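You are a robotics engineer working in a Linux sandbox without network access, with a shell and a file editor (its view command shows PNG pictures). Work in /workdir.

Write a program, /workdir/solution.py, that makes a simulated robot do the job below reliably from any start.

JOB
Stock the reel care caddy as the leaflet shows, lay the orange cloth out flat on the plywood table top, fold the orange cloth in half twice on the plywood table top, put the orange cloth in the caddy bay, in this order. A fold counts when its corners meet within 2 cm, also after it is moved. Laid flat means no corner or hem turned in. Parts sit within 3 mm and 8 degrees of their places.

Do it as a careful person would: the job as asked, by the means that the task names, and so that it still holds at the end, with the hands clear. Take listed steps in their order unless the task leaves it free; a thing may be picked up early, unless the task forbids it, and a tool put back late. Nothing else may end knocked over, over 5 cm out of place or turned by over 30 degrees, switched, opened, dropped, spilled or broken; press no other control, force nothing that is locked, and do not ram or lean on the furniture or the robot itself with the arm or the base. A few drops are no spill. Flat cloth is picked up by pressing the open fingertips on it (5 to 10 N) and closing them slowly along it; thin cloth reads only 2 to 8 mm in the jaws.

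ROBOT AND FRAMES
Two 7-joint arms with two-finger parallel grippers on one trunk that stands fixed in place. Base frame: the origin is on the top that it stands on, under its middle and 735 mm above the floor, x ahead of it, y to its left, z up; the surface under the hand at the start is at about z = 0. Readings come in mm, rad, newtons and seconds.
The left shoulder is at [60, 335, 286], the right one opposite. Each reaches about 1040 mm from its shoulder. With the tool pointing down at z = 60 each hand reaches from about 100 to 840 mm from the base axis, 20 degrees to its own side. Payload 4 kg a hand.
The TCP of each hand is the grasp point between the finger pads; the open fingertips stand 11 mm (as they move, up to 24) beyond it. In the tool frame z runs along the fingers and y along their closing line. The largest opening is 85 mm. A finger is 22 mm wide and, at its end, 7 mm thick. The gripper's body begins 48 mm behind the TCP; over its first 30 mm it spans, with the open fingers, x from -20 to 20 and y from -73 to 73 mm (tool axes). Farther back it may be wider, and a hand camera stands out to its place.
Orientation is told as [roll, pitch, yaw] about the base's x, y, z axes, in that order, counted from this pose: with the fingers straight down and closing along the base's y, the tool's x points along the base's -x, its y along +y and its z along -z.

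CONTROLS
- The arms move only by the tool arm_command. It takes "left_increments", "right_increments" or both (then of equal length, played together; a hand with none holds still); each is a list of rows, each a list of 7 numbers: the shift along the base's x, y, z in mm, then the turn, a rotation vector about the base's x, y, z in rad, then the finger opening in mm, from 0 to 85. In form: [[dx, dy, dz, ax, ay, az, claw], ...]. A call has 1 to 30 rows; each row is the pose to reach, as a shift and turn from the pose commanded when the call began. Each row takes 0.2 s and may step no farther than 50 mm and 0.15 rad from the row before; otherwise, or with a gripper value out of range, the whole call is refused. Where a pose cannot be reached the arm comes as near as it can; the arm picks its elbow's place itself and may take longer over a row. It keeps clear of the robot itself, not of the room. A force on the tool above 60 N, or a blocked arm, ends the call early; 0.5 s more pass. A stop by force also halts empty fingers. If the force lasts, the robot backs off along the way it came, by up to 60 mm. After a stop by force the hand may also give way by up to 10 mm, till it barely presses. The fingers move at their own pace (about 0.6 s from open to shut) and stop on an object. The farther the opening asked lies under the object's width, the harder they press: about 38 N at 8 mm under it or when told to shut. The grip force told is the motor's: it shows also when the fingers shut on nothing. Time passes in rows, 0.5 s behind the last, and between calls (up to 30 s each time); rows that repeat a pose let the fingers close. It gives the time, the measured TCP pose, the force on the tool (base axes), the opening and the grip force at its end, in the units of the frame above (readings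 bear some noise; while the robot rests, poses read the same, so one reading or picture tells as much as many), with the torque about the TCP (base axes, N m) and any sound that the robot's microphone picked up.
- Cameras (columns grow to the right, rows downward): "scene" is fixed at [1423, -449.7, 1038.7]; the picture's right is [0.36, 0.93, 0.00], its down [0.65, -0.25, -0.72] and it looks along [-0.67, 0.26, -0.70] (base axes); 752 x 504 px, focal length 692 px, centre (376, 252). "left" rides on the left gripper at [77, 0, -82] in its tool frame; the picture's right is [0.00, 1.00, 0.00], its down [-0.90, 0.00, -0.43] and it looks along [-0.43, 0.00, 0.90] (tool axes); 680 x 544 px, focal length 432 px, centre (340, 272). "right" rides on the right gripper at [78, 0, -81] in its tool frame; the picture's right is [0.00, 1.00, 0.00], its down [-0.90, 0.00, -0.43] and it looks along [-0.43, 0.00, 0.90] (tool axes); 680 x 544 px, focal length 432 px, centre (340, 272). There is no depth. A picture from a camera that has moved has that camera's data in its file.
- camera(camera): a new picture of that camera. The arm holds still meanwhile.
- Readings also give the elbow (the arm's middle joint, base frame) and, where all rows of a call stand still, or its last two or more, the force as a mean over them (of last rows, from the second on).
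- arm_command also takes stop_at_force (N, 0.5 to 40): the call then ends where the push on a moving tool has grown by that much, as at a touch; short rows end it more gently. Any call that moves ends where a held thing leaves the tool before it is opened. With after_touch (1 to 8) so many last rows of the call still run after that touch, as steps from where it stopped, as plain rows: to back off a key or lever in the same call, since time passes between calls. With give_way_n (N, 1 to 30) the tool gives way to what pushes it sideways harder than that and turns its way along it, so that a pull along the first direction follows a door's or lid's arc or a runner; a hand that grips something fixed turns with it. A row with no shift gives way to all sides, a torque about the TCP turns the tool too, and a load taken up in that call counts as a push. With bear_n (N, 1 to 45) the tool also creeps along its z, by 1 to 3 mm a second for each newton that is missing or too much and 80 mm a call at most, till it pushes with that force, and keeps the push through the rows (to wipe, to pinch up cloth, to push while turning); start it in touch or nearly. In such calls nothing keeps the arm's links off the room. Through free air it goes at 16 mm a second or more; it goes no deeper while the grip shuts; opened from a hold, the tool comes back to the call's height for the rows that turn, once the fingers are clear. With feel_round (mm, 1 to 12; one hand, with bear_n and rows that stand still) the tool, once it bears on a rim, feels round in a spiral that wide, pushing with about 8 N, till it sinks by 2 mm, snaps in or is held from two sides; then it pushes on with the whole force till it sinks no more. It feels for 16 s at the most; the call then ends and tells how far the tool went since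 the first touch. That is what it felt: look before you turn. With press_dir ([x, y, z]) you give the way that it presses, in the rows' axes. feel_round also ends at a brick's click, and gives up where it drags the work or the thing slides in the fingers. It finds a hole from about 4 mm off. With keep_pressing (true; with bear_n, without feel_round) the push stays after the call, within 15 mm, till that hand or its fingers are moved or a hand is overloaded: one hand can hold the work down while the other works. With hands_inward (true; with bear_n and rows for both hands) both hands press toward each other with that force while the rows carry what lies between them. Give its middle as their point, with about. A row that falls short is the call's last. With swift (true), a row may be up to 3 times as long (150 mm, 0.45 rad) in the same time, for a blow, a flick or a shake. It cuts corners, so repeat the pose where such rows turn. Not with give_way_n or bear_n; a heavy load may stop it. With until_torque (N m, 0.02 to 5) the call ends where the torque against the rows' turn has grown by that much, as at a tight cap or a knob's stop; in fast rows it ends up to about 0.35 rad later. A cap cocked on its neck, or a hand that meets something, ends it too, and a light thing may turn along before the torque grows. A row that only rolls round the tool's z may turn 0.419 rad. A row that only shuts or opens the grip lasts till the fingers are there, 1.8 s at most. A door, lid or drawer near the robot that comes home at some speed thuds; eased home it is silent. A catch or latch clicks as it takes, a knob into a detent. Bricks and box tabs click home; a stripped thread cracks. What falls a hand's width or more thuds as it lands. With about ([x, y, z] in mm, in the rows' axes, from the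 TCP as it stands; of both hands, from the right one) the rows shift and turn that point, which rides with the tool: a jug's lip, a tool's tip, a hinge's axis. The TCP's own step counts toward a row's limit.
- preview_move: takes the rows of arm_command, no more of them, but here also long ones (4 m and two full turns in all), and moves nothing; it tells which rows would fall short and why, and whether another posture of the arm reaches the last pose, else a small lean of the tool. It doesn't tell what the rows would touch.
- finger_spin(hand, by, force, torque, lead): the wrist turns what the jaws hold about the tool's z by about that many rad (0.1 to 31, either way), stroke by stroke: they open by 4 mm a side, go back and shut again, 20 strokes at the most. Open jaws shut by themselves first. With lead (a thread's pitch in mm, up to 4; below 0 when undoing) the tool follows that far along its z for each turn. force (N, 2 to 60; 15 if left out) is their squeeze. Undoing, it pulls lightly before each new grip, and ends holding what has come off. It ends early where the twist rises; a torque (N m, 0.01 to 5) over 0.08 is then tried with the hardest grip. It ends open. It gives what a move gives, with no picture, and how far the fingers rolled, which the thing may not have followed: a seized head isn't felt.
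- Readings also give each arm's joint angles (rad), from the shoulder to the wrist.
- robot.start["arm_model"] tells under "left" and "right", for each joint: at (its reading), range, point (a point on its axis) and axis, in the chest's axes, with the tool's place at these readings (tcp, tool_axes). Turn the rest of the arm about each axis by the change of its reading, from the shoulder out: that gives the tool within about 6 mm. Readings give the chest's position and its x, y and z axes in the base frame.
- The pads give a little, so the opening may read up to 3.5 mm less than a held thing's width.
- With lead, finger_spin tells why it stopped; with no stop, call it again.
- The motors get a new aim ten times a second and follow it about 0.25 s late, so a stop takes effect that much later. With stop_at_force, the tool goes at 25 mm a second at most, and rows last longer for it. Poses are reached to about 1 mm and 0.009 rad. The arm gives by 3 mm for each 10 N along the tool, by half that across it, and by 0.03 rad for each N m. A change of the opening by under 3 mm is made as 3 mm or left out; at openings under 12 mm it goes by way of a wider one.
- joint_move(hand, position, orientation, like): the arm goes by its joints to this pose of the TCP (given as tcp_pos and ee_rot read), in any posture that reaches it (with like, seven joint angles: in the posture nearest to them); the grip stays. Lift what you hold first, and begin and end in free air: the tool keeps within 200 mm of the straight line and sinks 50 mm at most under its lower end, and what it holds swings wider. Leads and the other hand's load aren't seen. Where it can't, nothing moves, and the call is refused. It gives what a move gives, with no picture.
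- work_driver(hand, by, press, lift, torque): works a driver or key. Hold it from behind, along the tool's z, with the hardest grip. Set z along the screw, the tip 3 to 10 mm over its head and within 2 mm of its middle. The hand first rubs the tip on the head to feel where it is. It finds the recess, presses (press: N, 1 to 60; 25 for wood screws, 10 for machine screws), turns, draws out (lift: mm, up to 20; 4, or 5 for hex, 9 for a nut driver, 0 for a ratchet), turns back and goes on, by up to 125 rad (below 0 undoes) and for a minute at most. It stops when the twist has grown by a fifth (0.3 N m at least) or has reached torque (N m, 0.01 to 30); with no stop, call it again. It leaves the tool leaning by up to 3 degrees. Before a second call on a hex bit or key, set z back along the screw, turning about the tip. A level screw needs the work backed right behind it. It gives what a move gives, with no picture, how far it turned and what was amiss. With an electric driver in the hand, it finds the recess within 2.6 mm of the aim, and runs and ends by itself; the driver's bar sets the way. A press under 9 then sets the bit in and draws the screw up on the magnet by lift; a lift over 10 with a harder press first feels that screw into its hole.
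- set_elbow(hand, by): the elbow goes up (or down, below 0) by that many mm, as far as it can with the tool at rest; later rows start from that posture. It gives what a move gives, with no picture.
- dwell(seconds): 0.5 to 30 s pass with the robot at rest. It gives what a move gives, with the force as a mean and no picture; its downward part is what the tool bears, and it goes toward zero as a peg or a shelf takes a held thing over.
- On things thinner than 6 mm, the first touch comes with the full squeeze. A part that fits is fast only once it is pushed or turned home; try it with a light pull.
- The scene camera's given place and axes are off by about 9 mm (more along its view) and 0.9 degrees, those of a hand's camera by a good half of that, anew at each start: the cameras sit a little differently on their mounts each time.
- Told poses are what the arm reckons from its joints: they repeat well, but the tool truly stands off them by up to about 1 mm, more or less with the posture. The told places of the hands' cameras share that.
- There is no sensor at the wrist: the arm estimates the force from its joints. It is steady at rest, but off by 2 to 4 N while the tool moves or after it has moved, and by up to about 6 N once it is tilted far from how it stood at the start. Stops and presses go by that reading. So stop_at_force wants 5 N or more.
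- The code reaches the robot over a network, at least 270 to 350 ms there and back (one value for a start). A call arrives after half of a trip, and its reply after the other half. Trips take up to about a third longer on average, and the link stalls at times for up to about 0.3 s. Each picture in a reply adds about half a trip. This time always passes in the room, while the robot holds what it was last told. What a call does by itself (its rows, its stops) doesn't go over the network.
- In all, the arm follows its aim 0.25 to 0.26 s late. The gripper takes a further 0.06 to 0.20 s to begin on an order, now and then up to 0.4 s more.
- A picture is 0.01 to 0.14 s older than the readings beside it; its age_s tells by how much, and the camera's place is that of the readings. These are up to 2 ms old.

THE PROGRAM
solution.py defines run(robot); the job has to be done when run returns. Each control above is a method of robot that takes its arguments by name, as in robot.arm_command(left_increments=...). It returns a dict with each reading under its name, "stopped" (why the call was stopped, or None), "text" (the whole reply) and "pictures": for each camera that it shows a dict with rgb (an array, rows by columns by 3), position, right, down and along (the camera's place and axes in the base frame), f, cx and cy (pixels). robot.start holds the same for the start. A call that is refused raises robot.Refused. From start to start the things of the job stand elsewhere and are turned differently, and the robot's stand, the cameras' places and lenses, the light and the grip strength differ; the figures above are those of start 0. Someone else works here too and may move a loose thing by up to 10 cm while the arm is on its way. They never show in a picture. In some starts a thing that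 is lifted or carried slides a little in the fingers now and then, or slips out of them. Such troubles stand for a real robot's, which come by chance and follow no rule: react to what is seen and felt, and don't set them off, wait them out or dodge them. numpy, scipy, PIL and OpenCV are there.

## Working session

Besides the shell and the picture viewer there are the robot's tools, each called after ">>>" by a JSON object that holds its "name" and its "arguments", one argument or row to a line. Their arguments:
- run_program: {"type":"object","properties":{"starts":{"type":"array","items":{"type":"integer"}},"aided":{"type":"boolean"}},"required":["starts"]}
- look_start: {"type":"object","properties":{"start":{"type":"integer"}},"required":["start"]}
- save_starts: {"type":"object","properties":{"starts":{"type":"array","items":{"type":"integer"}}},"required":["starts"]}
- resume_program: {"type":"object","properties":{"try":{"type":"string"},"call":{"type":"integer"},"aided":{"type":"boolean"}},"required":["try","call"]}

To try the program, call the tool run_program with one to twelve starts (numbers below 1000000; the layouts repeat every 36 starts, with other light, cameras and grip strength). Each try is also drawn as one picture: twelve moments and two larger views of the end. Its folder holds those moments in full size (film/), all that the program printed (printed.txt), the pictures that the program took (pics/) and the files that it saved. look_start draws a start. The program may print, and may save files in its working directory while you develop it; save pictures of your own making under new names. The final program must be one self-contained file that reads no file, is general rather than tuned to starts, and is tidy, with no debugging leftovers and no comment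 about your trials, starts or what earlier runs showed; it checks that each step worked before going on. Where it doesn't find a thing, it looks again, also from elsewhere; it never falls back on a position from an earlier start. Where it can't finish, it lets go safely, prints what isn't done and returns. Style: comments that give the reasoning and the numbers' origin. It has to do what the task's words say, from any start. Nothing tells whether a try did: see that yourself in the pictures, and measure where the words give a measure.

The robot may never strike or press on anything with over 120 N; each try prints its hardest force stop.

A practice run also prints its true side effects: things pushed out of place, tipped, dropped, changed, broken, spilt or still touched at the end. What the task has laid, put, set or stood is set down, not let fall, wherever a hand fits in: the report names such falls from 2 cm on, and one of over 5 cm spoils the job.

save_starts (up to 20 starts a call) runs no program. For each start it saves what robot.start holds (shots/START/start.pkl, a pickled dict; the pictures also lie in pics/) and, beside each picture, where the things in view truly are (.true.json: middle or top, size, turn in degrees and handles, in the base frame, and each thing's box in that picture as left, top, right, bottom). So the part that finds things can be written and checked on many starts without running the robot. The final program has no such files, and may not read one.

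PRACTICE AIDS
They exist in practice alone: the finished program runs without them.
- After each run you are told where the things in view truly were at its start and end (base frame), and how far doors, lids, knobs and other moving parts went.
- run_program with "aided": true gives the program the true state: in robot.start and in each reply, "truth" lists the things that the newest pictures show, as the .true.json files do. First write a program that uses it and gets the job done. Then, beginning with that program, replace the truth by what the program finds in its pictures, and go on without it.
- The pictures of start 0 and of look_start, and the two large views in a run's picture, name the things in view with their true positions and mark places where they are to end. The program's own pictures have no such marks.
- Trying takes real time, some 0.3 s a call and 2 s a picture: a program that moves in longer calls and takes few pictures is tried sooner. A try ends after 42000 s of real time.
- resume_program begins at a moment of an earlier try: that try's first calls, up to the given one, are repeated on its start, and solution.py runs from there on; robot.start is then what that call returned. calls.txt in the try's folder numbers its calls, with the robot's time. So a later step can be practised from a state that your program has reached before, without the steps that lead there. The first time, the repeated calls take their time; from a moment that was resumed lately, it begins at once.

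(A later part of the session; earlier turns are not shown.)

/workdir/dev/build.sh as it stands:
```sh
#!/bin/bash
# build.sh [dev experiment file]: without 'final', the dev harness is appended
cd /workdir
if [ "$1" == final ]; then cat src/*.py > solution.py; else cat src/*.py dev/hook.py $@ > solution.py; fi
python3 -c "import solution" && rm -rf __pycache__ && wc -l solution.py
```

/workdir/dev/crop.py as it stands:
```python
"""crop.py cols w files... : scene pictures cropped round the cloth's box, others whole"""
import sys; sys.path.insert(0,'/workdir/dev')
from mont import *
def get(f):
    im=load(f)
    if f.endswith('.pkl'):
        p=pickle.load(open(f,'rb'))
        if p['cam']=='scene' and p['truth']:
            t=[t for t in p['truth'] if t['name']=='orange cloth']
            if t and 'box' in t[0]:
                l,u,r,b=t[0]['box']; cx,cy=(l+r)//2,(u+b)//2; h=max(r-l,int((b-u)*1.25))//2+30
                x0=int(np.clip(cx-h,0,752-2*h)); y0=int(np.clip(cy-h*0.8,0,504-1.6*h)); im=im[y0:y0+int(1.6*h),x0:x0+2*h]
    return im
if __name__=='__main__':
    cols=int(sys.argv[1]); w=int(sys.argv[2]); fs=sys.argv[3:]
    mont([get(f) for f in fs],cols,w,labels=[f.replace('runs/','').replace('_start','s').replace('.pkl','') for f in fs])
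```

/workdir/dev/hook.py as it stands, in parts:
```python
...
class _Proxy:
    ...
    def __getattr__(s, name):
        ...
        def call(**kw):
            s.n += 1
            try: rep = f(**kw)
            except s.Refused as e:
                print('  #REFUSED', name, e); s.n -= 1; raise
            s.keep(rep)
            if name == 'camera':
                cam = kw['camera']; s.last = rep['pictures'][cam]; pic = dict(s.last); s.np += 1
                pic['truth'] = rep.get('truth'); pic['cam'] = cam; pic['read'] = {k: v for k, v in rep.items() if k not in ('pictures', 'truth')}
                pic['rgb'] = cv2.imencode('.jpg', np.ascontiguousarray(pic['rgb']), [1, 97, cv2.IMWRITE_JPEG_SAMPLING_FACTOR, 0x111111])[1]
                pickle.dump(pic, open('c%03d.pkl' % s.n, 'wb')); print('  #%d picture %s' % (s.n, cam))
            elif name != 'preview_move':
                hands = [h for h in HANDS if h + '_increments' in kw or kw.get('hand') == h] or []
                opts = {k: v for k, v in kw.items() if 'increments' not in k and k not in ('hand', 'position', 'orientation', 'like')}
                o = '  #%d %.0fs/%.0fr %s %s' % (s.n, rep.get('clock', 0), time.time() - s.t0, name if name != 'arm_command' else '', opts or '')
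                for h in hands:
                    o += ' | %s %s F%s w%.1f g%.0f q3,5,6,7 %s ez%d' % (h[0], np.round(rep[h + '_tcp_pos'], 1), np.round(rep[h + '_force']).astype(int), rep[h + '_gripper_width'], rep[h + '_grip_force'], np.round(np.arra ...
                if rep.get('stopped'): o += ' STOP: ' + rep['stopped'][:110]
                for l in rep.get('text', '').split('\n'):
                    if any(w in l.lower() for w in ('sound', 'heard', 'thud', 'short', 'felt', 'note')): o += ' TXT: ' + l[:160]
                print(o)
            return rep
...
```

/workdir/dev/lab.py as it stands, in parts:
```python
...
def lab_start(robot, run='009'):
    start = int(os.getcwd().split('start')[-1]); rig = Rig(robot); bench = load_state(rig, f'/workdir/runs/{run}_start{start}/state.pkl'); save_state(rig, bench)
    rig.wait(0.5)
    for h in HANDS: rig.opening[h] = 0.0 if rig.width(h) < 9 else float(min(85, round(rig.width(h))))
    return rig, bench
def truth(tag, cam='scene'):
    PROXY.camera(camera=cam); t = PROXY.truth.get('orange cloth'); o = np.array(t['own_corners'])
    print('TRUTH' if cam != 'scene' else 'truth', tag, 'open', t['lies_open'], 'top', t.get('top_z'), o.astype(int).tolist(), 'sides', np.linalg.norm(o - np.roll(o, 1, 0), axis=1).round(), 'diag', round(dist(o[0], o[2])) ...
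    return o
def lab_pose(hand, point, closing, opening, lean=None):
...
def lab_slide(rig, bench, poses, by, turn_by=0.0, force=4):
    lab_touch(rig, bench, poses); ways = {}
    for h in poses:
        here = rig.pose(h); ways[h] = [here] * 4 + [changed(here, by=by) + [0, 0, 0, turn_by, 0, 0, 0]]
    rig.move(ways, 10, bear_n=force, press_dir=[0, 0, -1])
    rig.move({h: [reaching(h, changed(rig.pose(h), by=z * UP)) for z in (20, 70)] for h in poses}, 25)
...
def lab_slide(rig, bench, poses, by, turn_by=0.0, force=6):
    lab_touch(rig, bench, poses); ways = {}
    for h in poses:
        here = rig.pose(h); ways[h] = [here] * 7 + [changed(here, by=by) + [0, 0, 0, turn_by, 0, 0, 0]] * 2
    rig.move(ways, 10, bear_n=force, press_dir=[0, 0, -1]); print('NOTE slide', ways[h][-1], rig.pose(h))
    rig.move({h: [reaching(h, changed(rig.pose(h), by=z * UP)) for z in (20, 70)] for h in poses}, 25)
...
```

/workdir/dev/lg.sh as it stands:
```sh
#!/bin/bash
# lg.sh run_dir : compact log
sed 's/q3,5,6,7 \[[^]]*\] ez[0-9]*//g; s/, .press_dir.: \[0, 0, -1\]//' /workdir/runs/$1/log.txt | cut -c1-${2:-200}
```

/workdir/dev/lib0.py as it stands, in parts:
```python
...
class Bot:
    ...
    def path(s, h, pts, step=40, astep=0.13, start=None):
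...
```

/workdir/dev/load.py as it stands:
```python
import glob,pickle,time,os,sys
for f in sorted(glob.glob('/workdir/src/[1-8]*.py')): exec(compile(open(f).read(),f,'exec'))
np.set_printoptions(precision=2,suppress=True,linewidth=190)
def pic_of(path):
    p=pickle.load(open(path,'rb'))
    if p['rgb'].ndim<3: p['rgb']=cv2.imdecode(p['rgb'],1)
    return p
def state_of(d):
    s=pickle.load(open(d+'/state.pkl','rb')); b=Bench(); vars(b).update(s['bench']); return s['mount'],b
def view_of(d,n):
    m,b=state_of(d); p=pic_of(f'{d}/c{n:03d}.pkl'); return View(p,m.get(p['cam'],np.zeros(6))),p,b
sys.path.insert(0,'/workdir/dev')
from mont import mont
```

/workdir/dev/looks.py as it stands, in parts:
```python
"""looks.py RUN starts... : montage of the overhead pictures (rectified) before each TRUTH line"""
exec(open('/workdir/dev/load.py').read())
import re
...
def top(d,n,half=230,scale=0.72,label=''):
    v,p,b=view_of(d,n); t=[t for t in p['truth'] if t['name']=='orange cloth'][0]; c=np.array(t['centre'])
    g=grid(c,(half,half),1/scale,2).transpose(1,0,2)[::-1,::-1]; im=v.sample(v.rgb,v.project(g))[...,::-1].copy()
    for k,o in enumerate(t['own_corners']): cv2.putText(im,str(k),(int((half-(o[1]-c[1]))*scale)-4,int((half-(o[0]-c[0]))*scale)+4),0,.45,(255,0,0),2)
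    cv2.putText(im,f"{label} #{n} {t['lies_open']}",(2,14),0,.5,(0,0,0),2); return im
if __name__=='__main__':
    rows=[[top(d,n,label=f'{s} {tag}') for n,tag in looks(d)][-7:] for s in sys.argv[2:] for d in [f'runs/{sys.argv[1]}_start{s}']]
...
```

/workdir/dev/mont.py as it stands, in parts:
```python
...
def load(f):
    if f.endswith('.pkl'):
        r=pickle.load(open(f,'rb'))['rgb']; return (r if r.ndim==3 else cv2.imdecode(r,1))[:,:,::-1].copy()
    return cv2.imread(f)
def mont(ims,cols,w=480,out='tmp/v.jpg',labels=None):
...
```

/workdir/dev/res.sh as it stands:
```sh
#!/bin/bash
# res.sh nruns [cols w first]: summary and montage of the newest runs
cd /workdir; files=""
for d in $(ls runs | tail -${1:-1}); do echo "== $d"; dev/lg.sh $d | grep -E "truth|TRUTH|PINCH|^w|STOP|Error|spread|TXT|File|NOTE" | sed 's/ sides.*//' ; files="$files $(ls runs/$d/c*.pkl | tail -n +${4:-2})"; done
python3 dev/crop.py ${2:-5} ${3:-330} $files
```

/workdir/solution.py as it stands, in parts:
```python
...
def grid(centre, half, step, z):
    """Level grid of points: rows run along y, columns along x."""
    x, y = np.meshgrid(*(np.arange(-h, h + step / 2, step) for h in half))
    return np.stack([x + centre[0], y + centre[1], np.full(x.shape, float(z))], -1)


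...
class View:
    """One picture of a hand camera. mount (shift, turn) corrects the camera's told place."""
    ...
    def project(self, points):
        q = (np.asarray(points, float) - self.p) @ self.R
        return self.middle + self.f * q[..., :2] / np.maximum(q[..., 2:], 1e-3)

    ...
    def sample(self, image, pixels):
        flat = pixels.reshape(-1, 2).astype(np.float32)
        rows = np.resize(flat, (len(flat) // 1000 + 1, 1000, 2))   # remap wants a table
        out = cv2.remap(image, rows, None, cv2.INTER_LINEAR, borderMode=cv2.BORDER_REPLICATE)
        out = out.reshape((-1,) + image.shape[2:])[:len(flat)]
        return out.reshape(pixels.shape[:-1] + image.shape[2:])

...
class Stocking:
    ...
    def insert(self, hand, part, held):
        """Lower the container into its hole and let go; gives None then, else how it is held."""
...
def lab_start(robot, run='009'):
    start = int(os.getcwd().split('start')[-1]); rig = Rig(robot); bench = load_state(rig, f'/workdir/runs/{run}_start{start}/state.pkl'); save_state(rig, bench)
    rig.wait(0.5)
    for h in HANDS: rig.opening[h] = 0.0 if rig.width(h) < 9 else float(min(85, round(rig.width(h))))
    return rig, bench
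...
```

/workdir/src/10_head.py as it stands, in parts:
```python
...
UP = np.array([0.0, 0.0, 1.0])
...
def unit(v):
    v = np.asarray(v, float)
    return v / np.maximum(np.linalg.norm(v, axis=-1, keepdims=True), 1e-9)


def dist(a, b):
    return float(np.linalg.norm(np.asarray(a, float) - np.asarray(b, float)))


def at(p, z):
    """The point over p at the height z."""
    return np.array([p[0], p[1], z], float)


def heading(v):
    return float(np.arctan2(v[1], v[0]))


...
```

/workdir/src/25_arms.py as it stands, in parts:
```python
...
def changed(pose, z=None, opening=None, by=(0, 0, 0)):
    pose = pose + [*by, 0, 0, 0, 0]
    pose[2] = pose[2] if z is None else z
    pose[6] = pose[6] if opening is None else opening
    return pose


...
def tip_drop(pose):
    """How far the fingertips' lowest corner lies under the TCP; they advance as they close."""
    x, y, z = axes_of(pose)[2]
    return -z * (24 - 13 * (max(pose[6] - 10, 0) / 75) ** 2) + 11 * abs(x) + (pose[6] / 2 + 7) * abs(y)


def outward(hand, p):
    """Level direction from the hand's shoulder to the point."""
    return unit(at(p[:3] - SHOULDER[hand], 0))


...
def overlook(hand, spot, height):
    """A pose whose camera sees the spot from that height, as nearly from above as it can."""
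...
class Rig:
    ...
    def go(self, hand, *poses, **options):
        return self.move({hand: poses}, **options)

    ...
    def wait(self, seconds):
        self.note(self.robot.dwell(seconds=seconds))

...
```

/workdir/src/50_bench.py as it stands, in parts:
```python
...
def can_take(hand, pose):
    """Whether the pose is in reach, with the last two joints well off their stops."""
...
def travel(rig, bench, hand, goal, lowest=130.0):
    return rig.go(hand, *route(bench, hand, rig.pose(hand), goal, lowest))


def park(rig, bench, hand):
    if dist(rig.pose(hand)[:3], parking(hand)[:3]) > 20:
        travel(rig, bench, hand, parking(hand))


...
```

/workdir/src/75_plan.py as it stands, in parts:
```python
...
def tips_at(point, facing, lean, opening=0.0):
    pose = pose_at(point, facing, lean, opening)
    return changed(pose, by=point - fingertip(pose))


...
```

```bash
cd /workdir; dev/res.sh 4 5 300
```

```text
== 024_start24
NOTE variant loop1
TRUTH begin open 0.26 top 36.0 [[685, -304, 1], [687, -314, 5], [692, -311, 2], [689, -291, 2]]
NOTE quad [[531.0, -169.0, 2.0], [533.0, -323.0, 2.0], [693.0, -316.0, 2.0], [686.0, -146.0, 2.0]]
PINCH [5.6] [5.3] [np.float64(7.3)]
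TRUTH pinched open 0.21 top 56.0 [[657, -305, 1], [650, -312, 7], [664, -312, 2], [661, -292, 2]]
truth hang open 0.1 top 162.0 [[770, -299, 15], [799, -302, 33], [797, -302, 17], [786, -293, 18]]
w [5.3]
TRUTH laid open 0.2 top 57.0 [[695, -303, 1], [684, -308, 7], [698, -306, 3], [696, -294, 3]]
truth released open 0.23 top 49.0 [[696, -303, 1], [685, -308, 7], [699, -306, 3], [697, -295, 3]]
NOTE gaps  {'01': 13, '02': 4, '03': 8, '12': 14, '13': 18, '23': 11}
TRUTH end open 0.23 top 49.0 [[696, -303, 1], [685, -308, 7], [699, -306, 3], [697, -295, 3]]
== 025_start24
NOTE variant middle
TRUTH begin open 0.26 top 36.0 [[685, -304, 1], [687, -314, 5], [692, -311, 2], [689, -291, 2]]
NOTE quad [[531.0, -169.0, 2.0], [533.0, -322.0, 2.0], [693.0, -316.0, 2.0], [686.0, -146.0, 2.0]]
PINCH [10.4] [10.4] [np.float64(13.1)]
TRUTH pinched open 0.18 top 40.0 [[672, -301, 1], [670, -300, 10], [677, -306, 1], [675, -289, 2]]
truth hang open 0.11 top 125.0 [[611, -299, 11], [639, -306, 47], [631, -298, 19], [613, -282, 15]]
NOTE gaps  {'01': 46, '02': 21, '03': 17, '12': 30, '13': 47, '23': 24}
TRUTH laid open 0.15 top 46.0 [[649, -299, 1], [695, -306, 12], [679, -301, 1], [648, -275, 1]]
truth released open 0.22 top 31.0 [[673, -298, 1], [719, -311, 7], [703, -300, 1], [673, -273, 1]]
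NOTE gaps  {'01': 48, '02': 30, '03': 25, '12': 20, '13': 59, '23': 40}
TRUTH end open 0.22 top 31.0 [[673, -298, 1], [719, -311, 7], [703, -300, 1], [673, -273, 1]]
== 026_start24
NOTE variant loop2
TRUTH begin open 0.26 top 36.0 [[685, -304, 1], [687, -314, 5], [692, -311, 2], [689, -291, 2]]
NOTE quad [[531.0, -169.0, 2.0], [533.0, -322.0, 2.0], [693.0, -316.0, 2.0], [686.0, -146.0, 2.0]]
PINCH [7.3, 0.0] [4.8, 0.0] [np.float64(7.5), np.float64(7.8)]
TRUTH pinched open 0.21 top 57.0 [[678, -299, 1], [682, -309, 3], [686, -306, 2], [681, -286, 2]]
truth hang open 0.11 top 176.0 [[796, -236, 1], [836, -239, 12], [834, -241, 8], [817, -246, 10]]
w [3.9, 0.0]
TRUTH laid open 0.19 top 62.0 [[714, -241, 1], [749, -235, 3], [747, -236, 1], [733, -250, 1]]
truth released open 0.22 top 49.0 [[722, -236, 1], [759, -228, 3], [757, -229, 1], [744, -245, 1]]
NOTE gaps  {'01': 37, '02': 35, '03': 23, '12': 3, '13': 22, '23': 20}
TRUTH end open 0.22 top 49.0 [[722, -236, 1], [759, -228, 3], [757, -229, 1], [744, -245, 1]]
== 027_start24
NOTE variant centre
TRUTH begin open 0.26 top 36.0 [[685, -304, 1], [687, -314, 5], [692, -311, 2], [689, -291, 2]]
NOTE quad [[531.0, -169.0, 2.0], [533.0, -322.0, 2.0], [693.0, -316.0, 2.0], [686.0, -146.0, 2.0]]
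PINCH [7.3] [3.9] [np.float64(7.4)]
TRUTH pinched open 0.21 top 56.0 [[662, -279, 1], [657, -287, 5], [667, -284, 2], [666, -266, 2]]
truth hang open 0.09 top 217.0 [[700, -316, 10], [724, -340, 39], [736, -318, 28], [733, -304, 33]]
w [3.9]
TRUTH laid open 0.23 top 58.0 [[664, -286, 1], [649, -277, 7], [672, -261, 4], [672, -251, 1]]
truth released open 0.26 top 38.0 [[665, -287, 1], [651, -278, 7], [674, -262, 4], [673, -252, 1]]
NOTE gaps  {'01': 17, '02': 26, '03': 35, '12': 28, '13': 34, '23': 10}
TRUTH end open 0.26 top 38.0 [[665, -287, 1], [651, -278, 7], [674, -262, 4], [673, -252, 1]]
```

View /workdir/tmp/v.jpg

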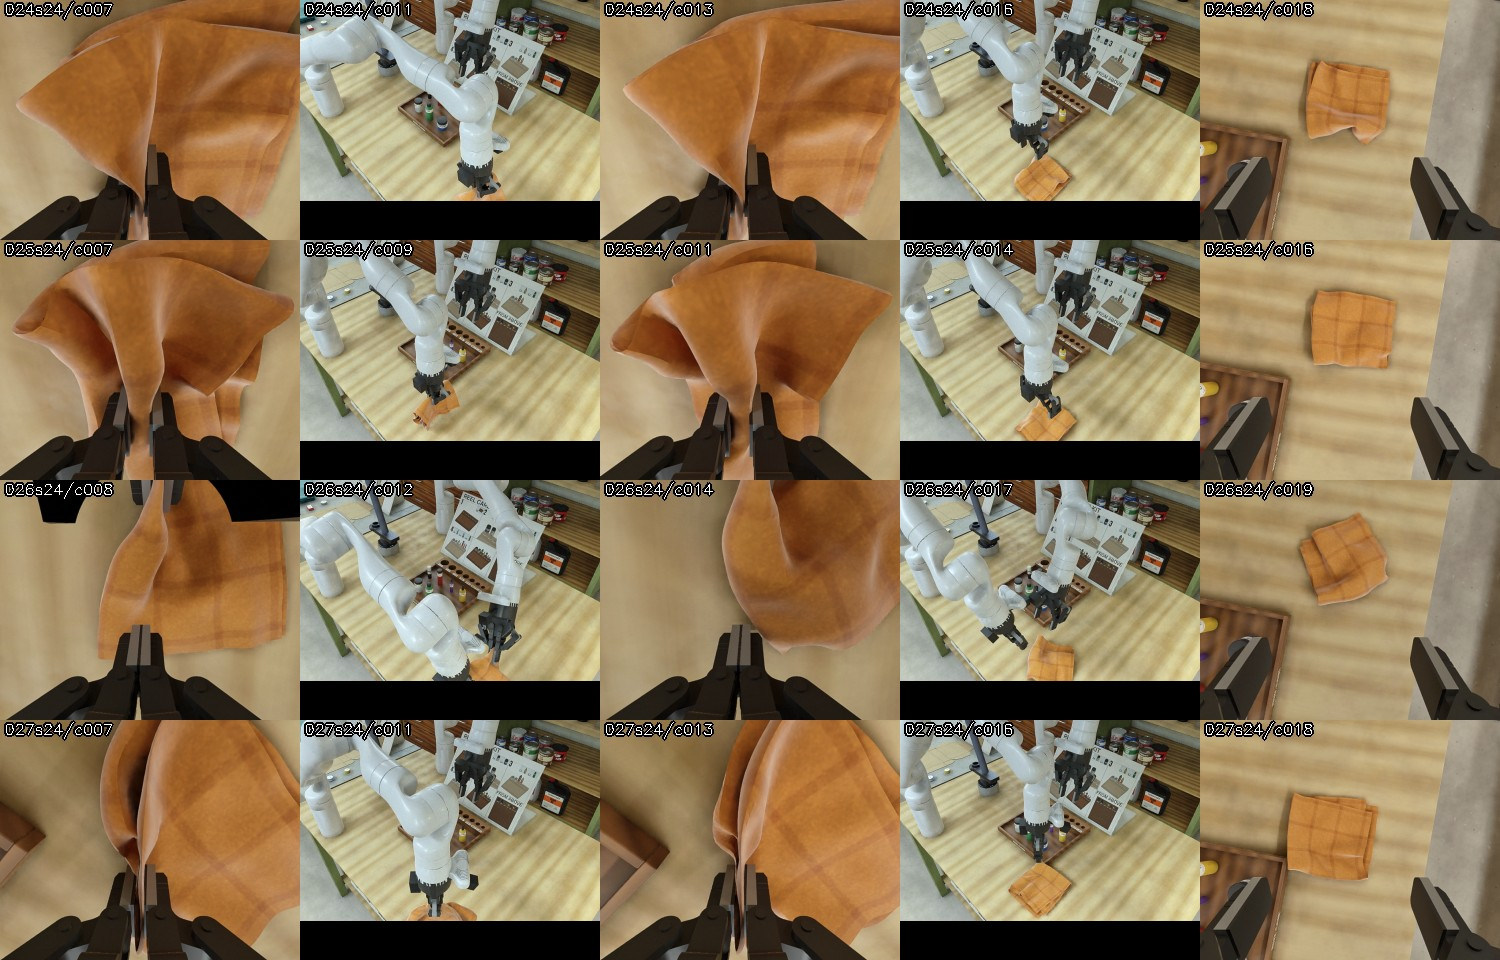

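```bash
cd /workdir; cat dev/looks.py; cat > dev/flats.py <<'EOF'
"""flats.py run minopen maxopen [cols w]: top views (rectified) of hand pictures with the true corners"""
import sys, glob, pickle, cv2, numpy as np
sys.path.insert(0, '/workdir'); sys.path.insert(0, '/workdir/dev')
from mont import mont
import solution as S
def tiles(run, lo, hi, half=230, pick=None):
    for d in sorted(glob.glob(f'/workdir/runs/{run}_start*')):
        try: st = pickle.load(open(d + '/state.pkl', 'rb'))
        except Exception: continue
        for f in sorted(glob.glob(d + '/c*.pkl')):
            p = pickle.load(open(f, 'rb'))
            if p['cam'] == 'scene' or p['position'][2] < 300: continue
            t = [t for t in p['truth'] or [] if t['name'] == 'orange cloth']
            if not t or not lo <= t[0]['lies_open'] <= hi or t[0]['top_z'] > 80: continue
            p['rgb'] = cv2.imdecode(p['rgb'], 1); mount = st['mount'] if isinstance(st, dict) else st[0]
            v = S.View(p, mount[p['cam']]); o = np.array(t[0]['own_corners']); c = np.array(t[0]['centre'])
            g = S.grid(c, (half, half), 1.0, 2)[::-1]; im = np.ascontiguousarray(v.sample(p['rgb'], v.project(g)))
            for k, q in enumerate(o):
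                x, y = int(q[0] - c[0] + half), int(half - q[1] + c[1]); cv2.circle(im, (x, y), 2, (0, 0, 255), -1); cv2.putText(im, f'{k}:{q[2]:.0f}', (x + 4, y - 4), 0, 0.55, (0, 0, 255), 2)
            yield im, '%s/%s %.2f' % (d.split('start')[-1], f[-7:-4], t[0]['lies_open'])
if __name__ == '__main__':
    a = sys.argv; T = list(tiles(a[1], float(a[2]), float(a[3])))[:int(a[6]) if len(a) > 6 else 30]
    mont([t[0] for t in T], int(a[4]), int(a[5]), labels=[t[1] for t in T])
EOF
cat dev/mont.py; sed -n '/^def save_state/,/^def _show/p' dev/hook.py | cut -c1-250; python3 dev/flats.py 010 0.9 1 5 380 15
```

```text
"""looks.py RUN starts... : montage of the overhead pictures (rectified) before each TRUTH line"""
exec(open('/workdir/dev/load.py').read())
import re
def looks(d):
    last=None
    for l in open(d+'/log.txt'):
        m=re.match(r'  #(\d+) picture',l)
        if m: last=int(m[1])
        if l.startswith('TRUTH'): yield last,l.split()[1]
def top(d,n,half=230,scale=0.72,label=''):
    v,p,b=view_of(d,n); t=[t for t in p['truth'] if t['name']=='orange cloth'][0]; c=np.array(t['centre'])
    g=grid(c,(half,half),1/scale,2).transpose(1,0,2)[::-1,::-1]; im=v.sample(v.rgb,v.project(g))[...,::-1].copy()
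    for k,o in enumerate(t['own_corners']): cv2.putText(im,str(k),(int((half-(o[1]-c[1]))*scale)-4,int((half-(o[0]-c[0]))*scale)+4),0,.45,(255,0,0),2)
    cv2.putText(im,f"{label} #{n} {t['lies_open']}",(2,14),0,.5,(0,0,0),2); return im
if __name__=='__main__':
    rows=[[top(d,n,label=f'{s} {tag}') for n,tag in looks(d)][-7:] for s in sys.argv[2:] for d in [f'runs/{sys.argv[1]}_start{s}']]
    w=max(map(len,rows)); cv2.imwrite('tmp/v.jpg',np.vstack([np.hstack(r+[r[0]*0]*(w-len(r))) for r in rows]))
import sys,pickle,cv2,numpy as np,glob
def load(f):
    if f.endswith('.pkl'):
        r=pickle.load(open(f,'rb'))['rgb']; return (r if r.ndim==3 else cv2.imdecode(r,1))[:,:,::-1].copy()
    return cv2.imread(f)
def mont(ims,cols,w=480,out='tmp/v.jpg',labels=None):
    h=int(w*ims[0].shape[0]/ims[0].shape[1]); o=[]
    for k,im in enumerate(ims):
        s=min(w/im.shape[1],h/im.shape[0]); r=cv2.resize(im,None,fx=s,fy=s,interpolation=cv2.INTER_AREA if s<1 else cv2.INTER_CUBIC)
        c=np.zeros((h,w,3),np.uint8); r=r[:h,:w]; c[:r.shape[0],:r.shape[1]]=r
        if labels: cv2.putText(c,labels[k],(4,14),0,0.5,(0,0,0),3); cv2.putText(c,labels[k],(4,14),0,0.5,(255,255,255),1)
        o.append(c)
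    while len(o)%cols: o.append(np.zeros((h,w,3),np.uint8))
    cv2.imwrite(out,np.vstack([np.hstack(o[i:i+cols]) for i in range(0,len(o),cols)]),[1,90])
if __name__=='__main__':
    cols=int(sys.argv[1]); w=int(sys.argv[2]); fs=sys.argv[3:]
    mont([load(f) for f in fs],cols,w,labels=[f.replace('runs/','').replace('_start','s').replace('.pkl','').replace('pics/','').replace('.png','') for f in fs])
def save_state(rig, bench, name='state.pkl'):
    pickle.dump(dict(mount=rig.mount, bench=vars(bench)), open(name, 'wb'))
def load_state(rig, path):
    d = pickle.load(open(path, 'rb')); rig.mount = d['mount']; bench = Bench(); vars(bench).update(d['bench']); return bench
_survey = survey
def survey(rig):
    bench = _survey(rig); save_state(rig, bench)
    print('survey', bench.caddy, bench.leaflet, rig.mount)
    return bench
def _show(x):
```

View /workdir/tmp/v.jpg

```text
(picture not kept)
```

```bash
cd /workdir; sed -i 's/v.sample(p\[.rgb.\], v.project(g)))/v.sample(p["rgb"], v.project(g))[..., ::-1])/' dev/flats.py; cat > dev/t20.py <<'EOF'
import re, glob, numpy as np, ast
for d in sorted(glob.glob('runs/010_start*')):
    out = []; o = None
    for l in open(d + '/log.txt'):
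        m = re.match(r'TRUTH (look\d) open (\S+) top \S+ (\[\[.*\]\])', l)
        if m:
            o = np.array(ast.literal_eval(m[3])); out.append(f'{m[2]} z{o[:,2].tolist()}')
        if l.startswith('plans') and o is not None:
            pts = re.findall(r'array\(\[\s*(-?\d+)\.,\s*(-?\d+)\.,\s*(-?\d+)\.\]\)', l)[:2]
            out.append('pinch ' + ','.join(f'{np.linalg.norm(o[:,:2]-np.array(p[:2],float),axis=1).argmin()}@{np.linalg.norm(o[:,:2]-np.array(p[:2],float),axis=1).min():.0f}' for p in pts))
    print(d[9:], ' | '.join(out))
EOF
python3 dev/t20.py
```

```text
start0 0.29 z[7, 1, 10, 1] | pinch 3@33,0@41 | 0.64 z[1, 7, 1, 17] | pinch 1@34,2@29 | 0.81 z[1, 1, 1, 12] | pinch 3@26,0@30 | 0.95 z[1, 2, 1, 1]
start1 0.3 z[3, 1, 20, 1] | pinch 3@29,1@46 | 0.35 z[1, 1, 9, 8] | pinch 3@23,0@27 | 0.96 z[8, 6, 1, 1] | pinch 1@28,2@26 | 0.87 z[8, 1, 6, 1] | pinch 1@29,2@23 | 0.82 z[8, 2, 1, 1]
start15 0.3 z[5, 1, 40, 1] | pinch 2@22,0@45 | 0.41 z[1, 1, 1, 4] | pinch 2@8,3@28 | 0.85 z[3, 13, 1, 1] | pinch 3@9,0@27 | 0.94 z[6, 12, 12, 1] | pinch 0@29,3@75 | 0.81 z[1, 12, 12, 1]
start2 0.25 z[17, 1, 1, 1] | pinch 0@38,3@30 | 0.54 z[36, 1, 1, 4] | pinch 2@30,3@30 | 0.9 z[2, 7, 3, 6] | pinch 0@34,1@28 | 0.9 z[2, 1, 4, 1] | pinch 3@32,2@28 | 0.84 z[1, 1, 1, 1]
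start24 0.23 z[8, 1, 1, 1] | pinch 0@35,3@69 | 0.51 z[27, 3, 1, 1] | pinch 1@27,2@31 | 0.97 z[1, 1, 1, 1]
start3 0.24 z[8, 1, 1, 1] | pinch 3@32,0@38 | 0.66 z[1, 2, 1, 1] | pinch 2@30,3@30 | 0.95 z[1, 19, 1, 1] | pinch 0@29,1@27 | 0.94 z[1, 19, 1, 1] | pinch 1@22,2@30 | 0.98 z[1, 1, 12, 1]
start31 0.26 z[7, 1, 10, 1] | pinch  | 0.49 z[1, 12, 9, 14] | pinch 0@72,1@27 | 0.6 z[8, 1, 3, 17] | pinch 1@14,2@21 | 0.72 z[19, 1, 1, 19] | pinch 2@26,3@19 | 0.75 z[18, 1, 1, 23]
start33 0.31 z[15, 1, 44, 1] | pinch  | 0.27 z[11, 2, 1, 1] | pinch 3@108,3@21 | 0.27 z[8, 2, 1, 1] | pinch 3@67,0@37 | 0.36 z[9, 4, 1, 1] | pinch 0@32,2@57 | 0.46 z[11, 7, 1, 1]
start4 0.24 z[8, 1, 1, 1] | pinch 3@26,0@49 | 0.46 z[2, 5, 1, 1] | pinch 1@29,2@29 | 0.53 z[1, 1, 1, 1] | pinch 0@71,2@95 | 0.46 z[1, 8, 3, 1] | pinch 0@35,1@25 | 0.91 z[7, 1, 2, 24]
start5 0.33 z[2, 1, 25, 1] | pinch 3@31,0@38 | 0.77 z[26, 23, 1, 1] | pinch 2@36,3@32 | 0.93 z[11, 23, 4, 2] | pinch 1@16,0@27 | 0.38 z[19, 1, 1, 1] | pinch 2@42,0@15 | 0.45 z[1, 24, 3, 18]
start6 0.24 z[20, 3, 15, 1] | pinch 3@29,0@34 | 0.67 z[26, 1, 1, 1] | pinch 2@32,3@31 | 0.95 z[2, 25, 4, 1]
start7 0.3 z[8, 1, 28, 1] | pinch 1@19,3@32 | 0.65 z[17, 3, 1, 1] | pinch 2@29,3@32 | 0.94 z[2, 22, 1, 1]
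```

```bash
cd /workdir; cat >> dev/lab.py <<'EOF'
def touch_pose(hand, point, z=0.0, opening=0.0):
    """shut fingertips on the point, leaning outward as far as the reach asks"""
    way = outward(hand, point)
    for lean in np.arange(0, 1.2, 0.04):
        pose = tips_at(at(point, 1), heading(way), way * lean, opening); pose[2] = z + tip_drop(pose)
        if can_take(hand, changed(pose, by=way * 25 + 30 * UP)): break
    return pose
def diag(o): print('NOTE sides', np.linalg.norm(o - np.roll(o, -1, 0), axis=1).round(), 'diag', round(dist(o[0], o[2])), round(dist(o[1], o[3])))
EOF
cat > dev/x3.py <<'EOF'
def dev_run(robot):
    rig, bench = lab_start(robot); h = 'left'
    o = truth('begin'); diag(o); d = unit(at(o[1] - o[3], 0)); c = at(o[1], 0)
    park(rig, bench, 'right')
    p = touch_pose(h, c + d * 4, 0); print(p)
    travel(rig, bench, h, changed(p, by=-d * 40 + UP * 50)); rig.go(h, changed(p, by=-d * 36 + UP * 9), changed(p, by=UP * 7), step=10); truth('swept', h)
    def press(rows):
        rig.go(h, changed(p, by=UP * 3)); rig.go(h, *[rig.pose(h)] * 8, bear_n=6, press_dir=[0, 0, -1], keep_pressing=True); rig.wait(rows); truth('pressed')
        rig.go(h, changed(p, by=UP * 45)); diag(truth('lifted', h))
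    press(0.5); press(20)
    park(rig, bench, h); h = 'right'; o = truth('later'); mid = at(o.mean(0), 0) - d * 30
    lab_slide(rig, bench, {h: lab_pose(h, mid, heading(d) + np.pi / 2, 85)}, d * 70)
    travel(rig, bench, h, overlook(h, mid + d * 80, 480)); diag(truth('slid', h))
EOF
dev/build.sh dev/lab.py dev/x3.py; sed -n '69,73p' runs/010_start3/calls.txt
```

```text
1950 solution.py
69 177.5 s camera
70 179.6 s arm_command
71 179.9 s camera
72 185.2 s arm_command
73 189.9 s arm_command
```

>>> {"name": "resume_program", "arguments": {
  "try": "010_start3",
  "call": 71,
  "aided": true
}}

```text
start 3: the program ran to its end; ended at 249 s after 27 calls; force stops 0; side effects: none; picture: runs/028_start3/film.png
truly, at the start (base frame, mm): grease jar middle [515.0, -77.0, 32.0], turned 42.0 degrees; polish jar middle [375.0, -77.0, 36.0], turned -42.0 degrees; cleaner bottle middle [445.0, -80.0, 52.0], turned 0.0 degrees; reel oil bottle middle [540.0, 8.0, 49.0], turned 57.0 degrees; swab tube middle [413.0, 6.0, 49.0], turned -19.0 degrees; wax stick middle [350.0, 3.0, 40.0], turned -57.0 degrees; graphite tube middle [477.0, 10.0, 46.0], turned 19.0 degrees; orange cloth middle [885.0, 43.0, 22.0], its own corners [[837.0, -48.0, 8.0], [886.0, 22.0, 1.0], [945.0, 14.0, 1.0], [793.0, 123.0, 1.0]], 24% lying open; plywood table top top [445.0, -2.0, 0.0], turned 0.0 degrees; caddy bay top [445.0, -28.0, 8.0], turned 0.0 degrees; caddy leaflet middle [464.0, 256.0, 133.0], turned 0.0 degrees; reel care caddy middle [445.0, -2.0, 14.0], turned 0.0 degrees
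truly, at the end (base frame, mm): grease jar middle [515.0, -77.0, 32.0], turned 42.0 degrees; polish jar middle [375.0, -77.0, 36.0], turned -42.0 degrees; cleaner bottle middle [445.0, -80.0, 52.0], turned 0.0 degrees; reel oil bottle middle [540.0, 8.0, 49.0], turned 57.0 degrees; swab tube middle [413.0, 6.0, 49.0], turned -19.0 degrees; wax stick middle [350.0, 3.0, 40.0], turned -57.0 degrees; graphite tube middle [477.0, 10.0, 46.0], turned 19.0 degrees; orange cloth middle [758.0, -71.0, 3.0], its own corners [[900.0, -239.0, 2.0], [910.0, 61.0, 16.0], [614.0, 93.0, 1.0], [626.0, -190.0, 1.0]], 89% lying open; plywood table top top [445.0, -2.0, 0.0], turned 0.0 degrees; caddy bay top [445.0, -28.0, 8.0], turned 0.0 degrees; caddy leaflet middle [464.0, 256.0, 133.0], turned 0.0 degrees
```

```bash
cd /workdir; dev/res.sh 1 4 380
```

```text
== 028_start3
truth begin open 0.95 top 19.0 [[889, -248, 1], [904, 55, 19], [596, 79, 1], [612, -200, 1]]
NOTE
TRUTH swept open 0.97 top 15.0 [[889, -248, 1], [912, 64, 9], [597, 81, 1], [612, -200, 1]]
truth pressed open 0.97 top 15.0 [[889, -248, 1], [914, 65, 2], [597, 82, 1], [612, -200, 1]]
TRUTH lifted open 0.97 top 16.0 [[889, -248, 1], [910, 61, 16], [597, 82, 1], [612, -200, 1]]
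NOTE
truth pressed open 0.97 top 15.0 [[889, -248, 1], [915, 64, 1], [597, 82, 1], [612, -200, 1]]
TRUTH lifted open 0.97 top 16.0 [[889, -248, 1], [910, 61, 16], [597, 82, 1], [612, -200, 1]]
NOTE
truth later open 0.97 top 16.0 [[889, -248, 1], [910, 61, 16], [597, 82, 1], [612, -200, 1]]
  #24 244s/304r  {'bear_n': 6} | r [751.5 -79.1  11.8] F[-1 -5  7] w85.7 g0  TXT: right hand out of reach, approached as far as the arm can: row 11 (row 11: joint 4 at its end (1 is at the shoulder); 
NOTE slide [781.83 -50.56  15.2    0.72   0.     0.    85.  ] [751.5  -79.1   11.8    0.72   0.01   0.01  85.  ]
TRUTH slid open 0.89 top 20.0 [[900, -239, 2], [910, 61, 16], [614, 93, 1], [626, -190, 1]]
NOTE
```

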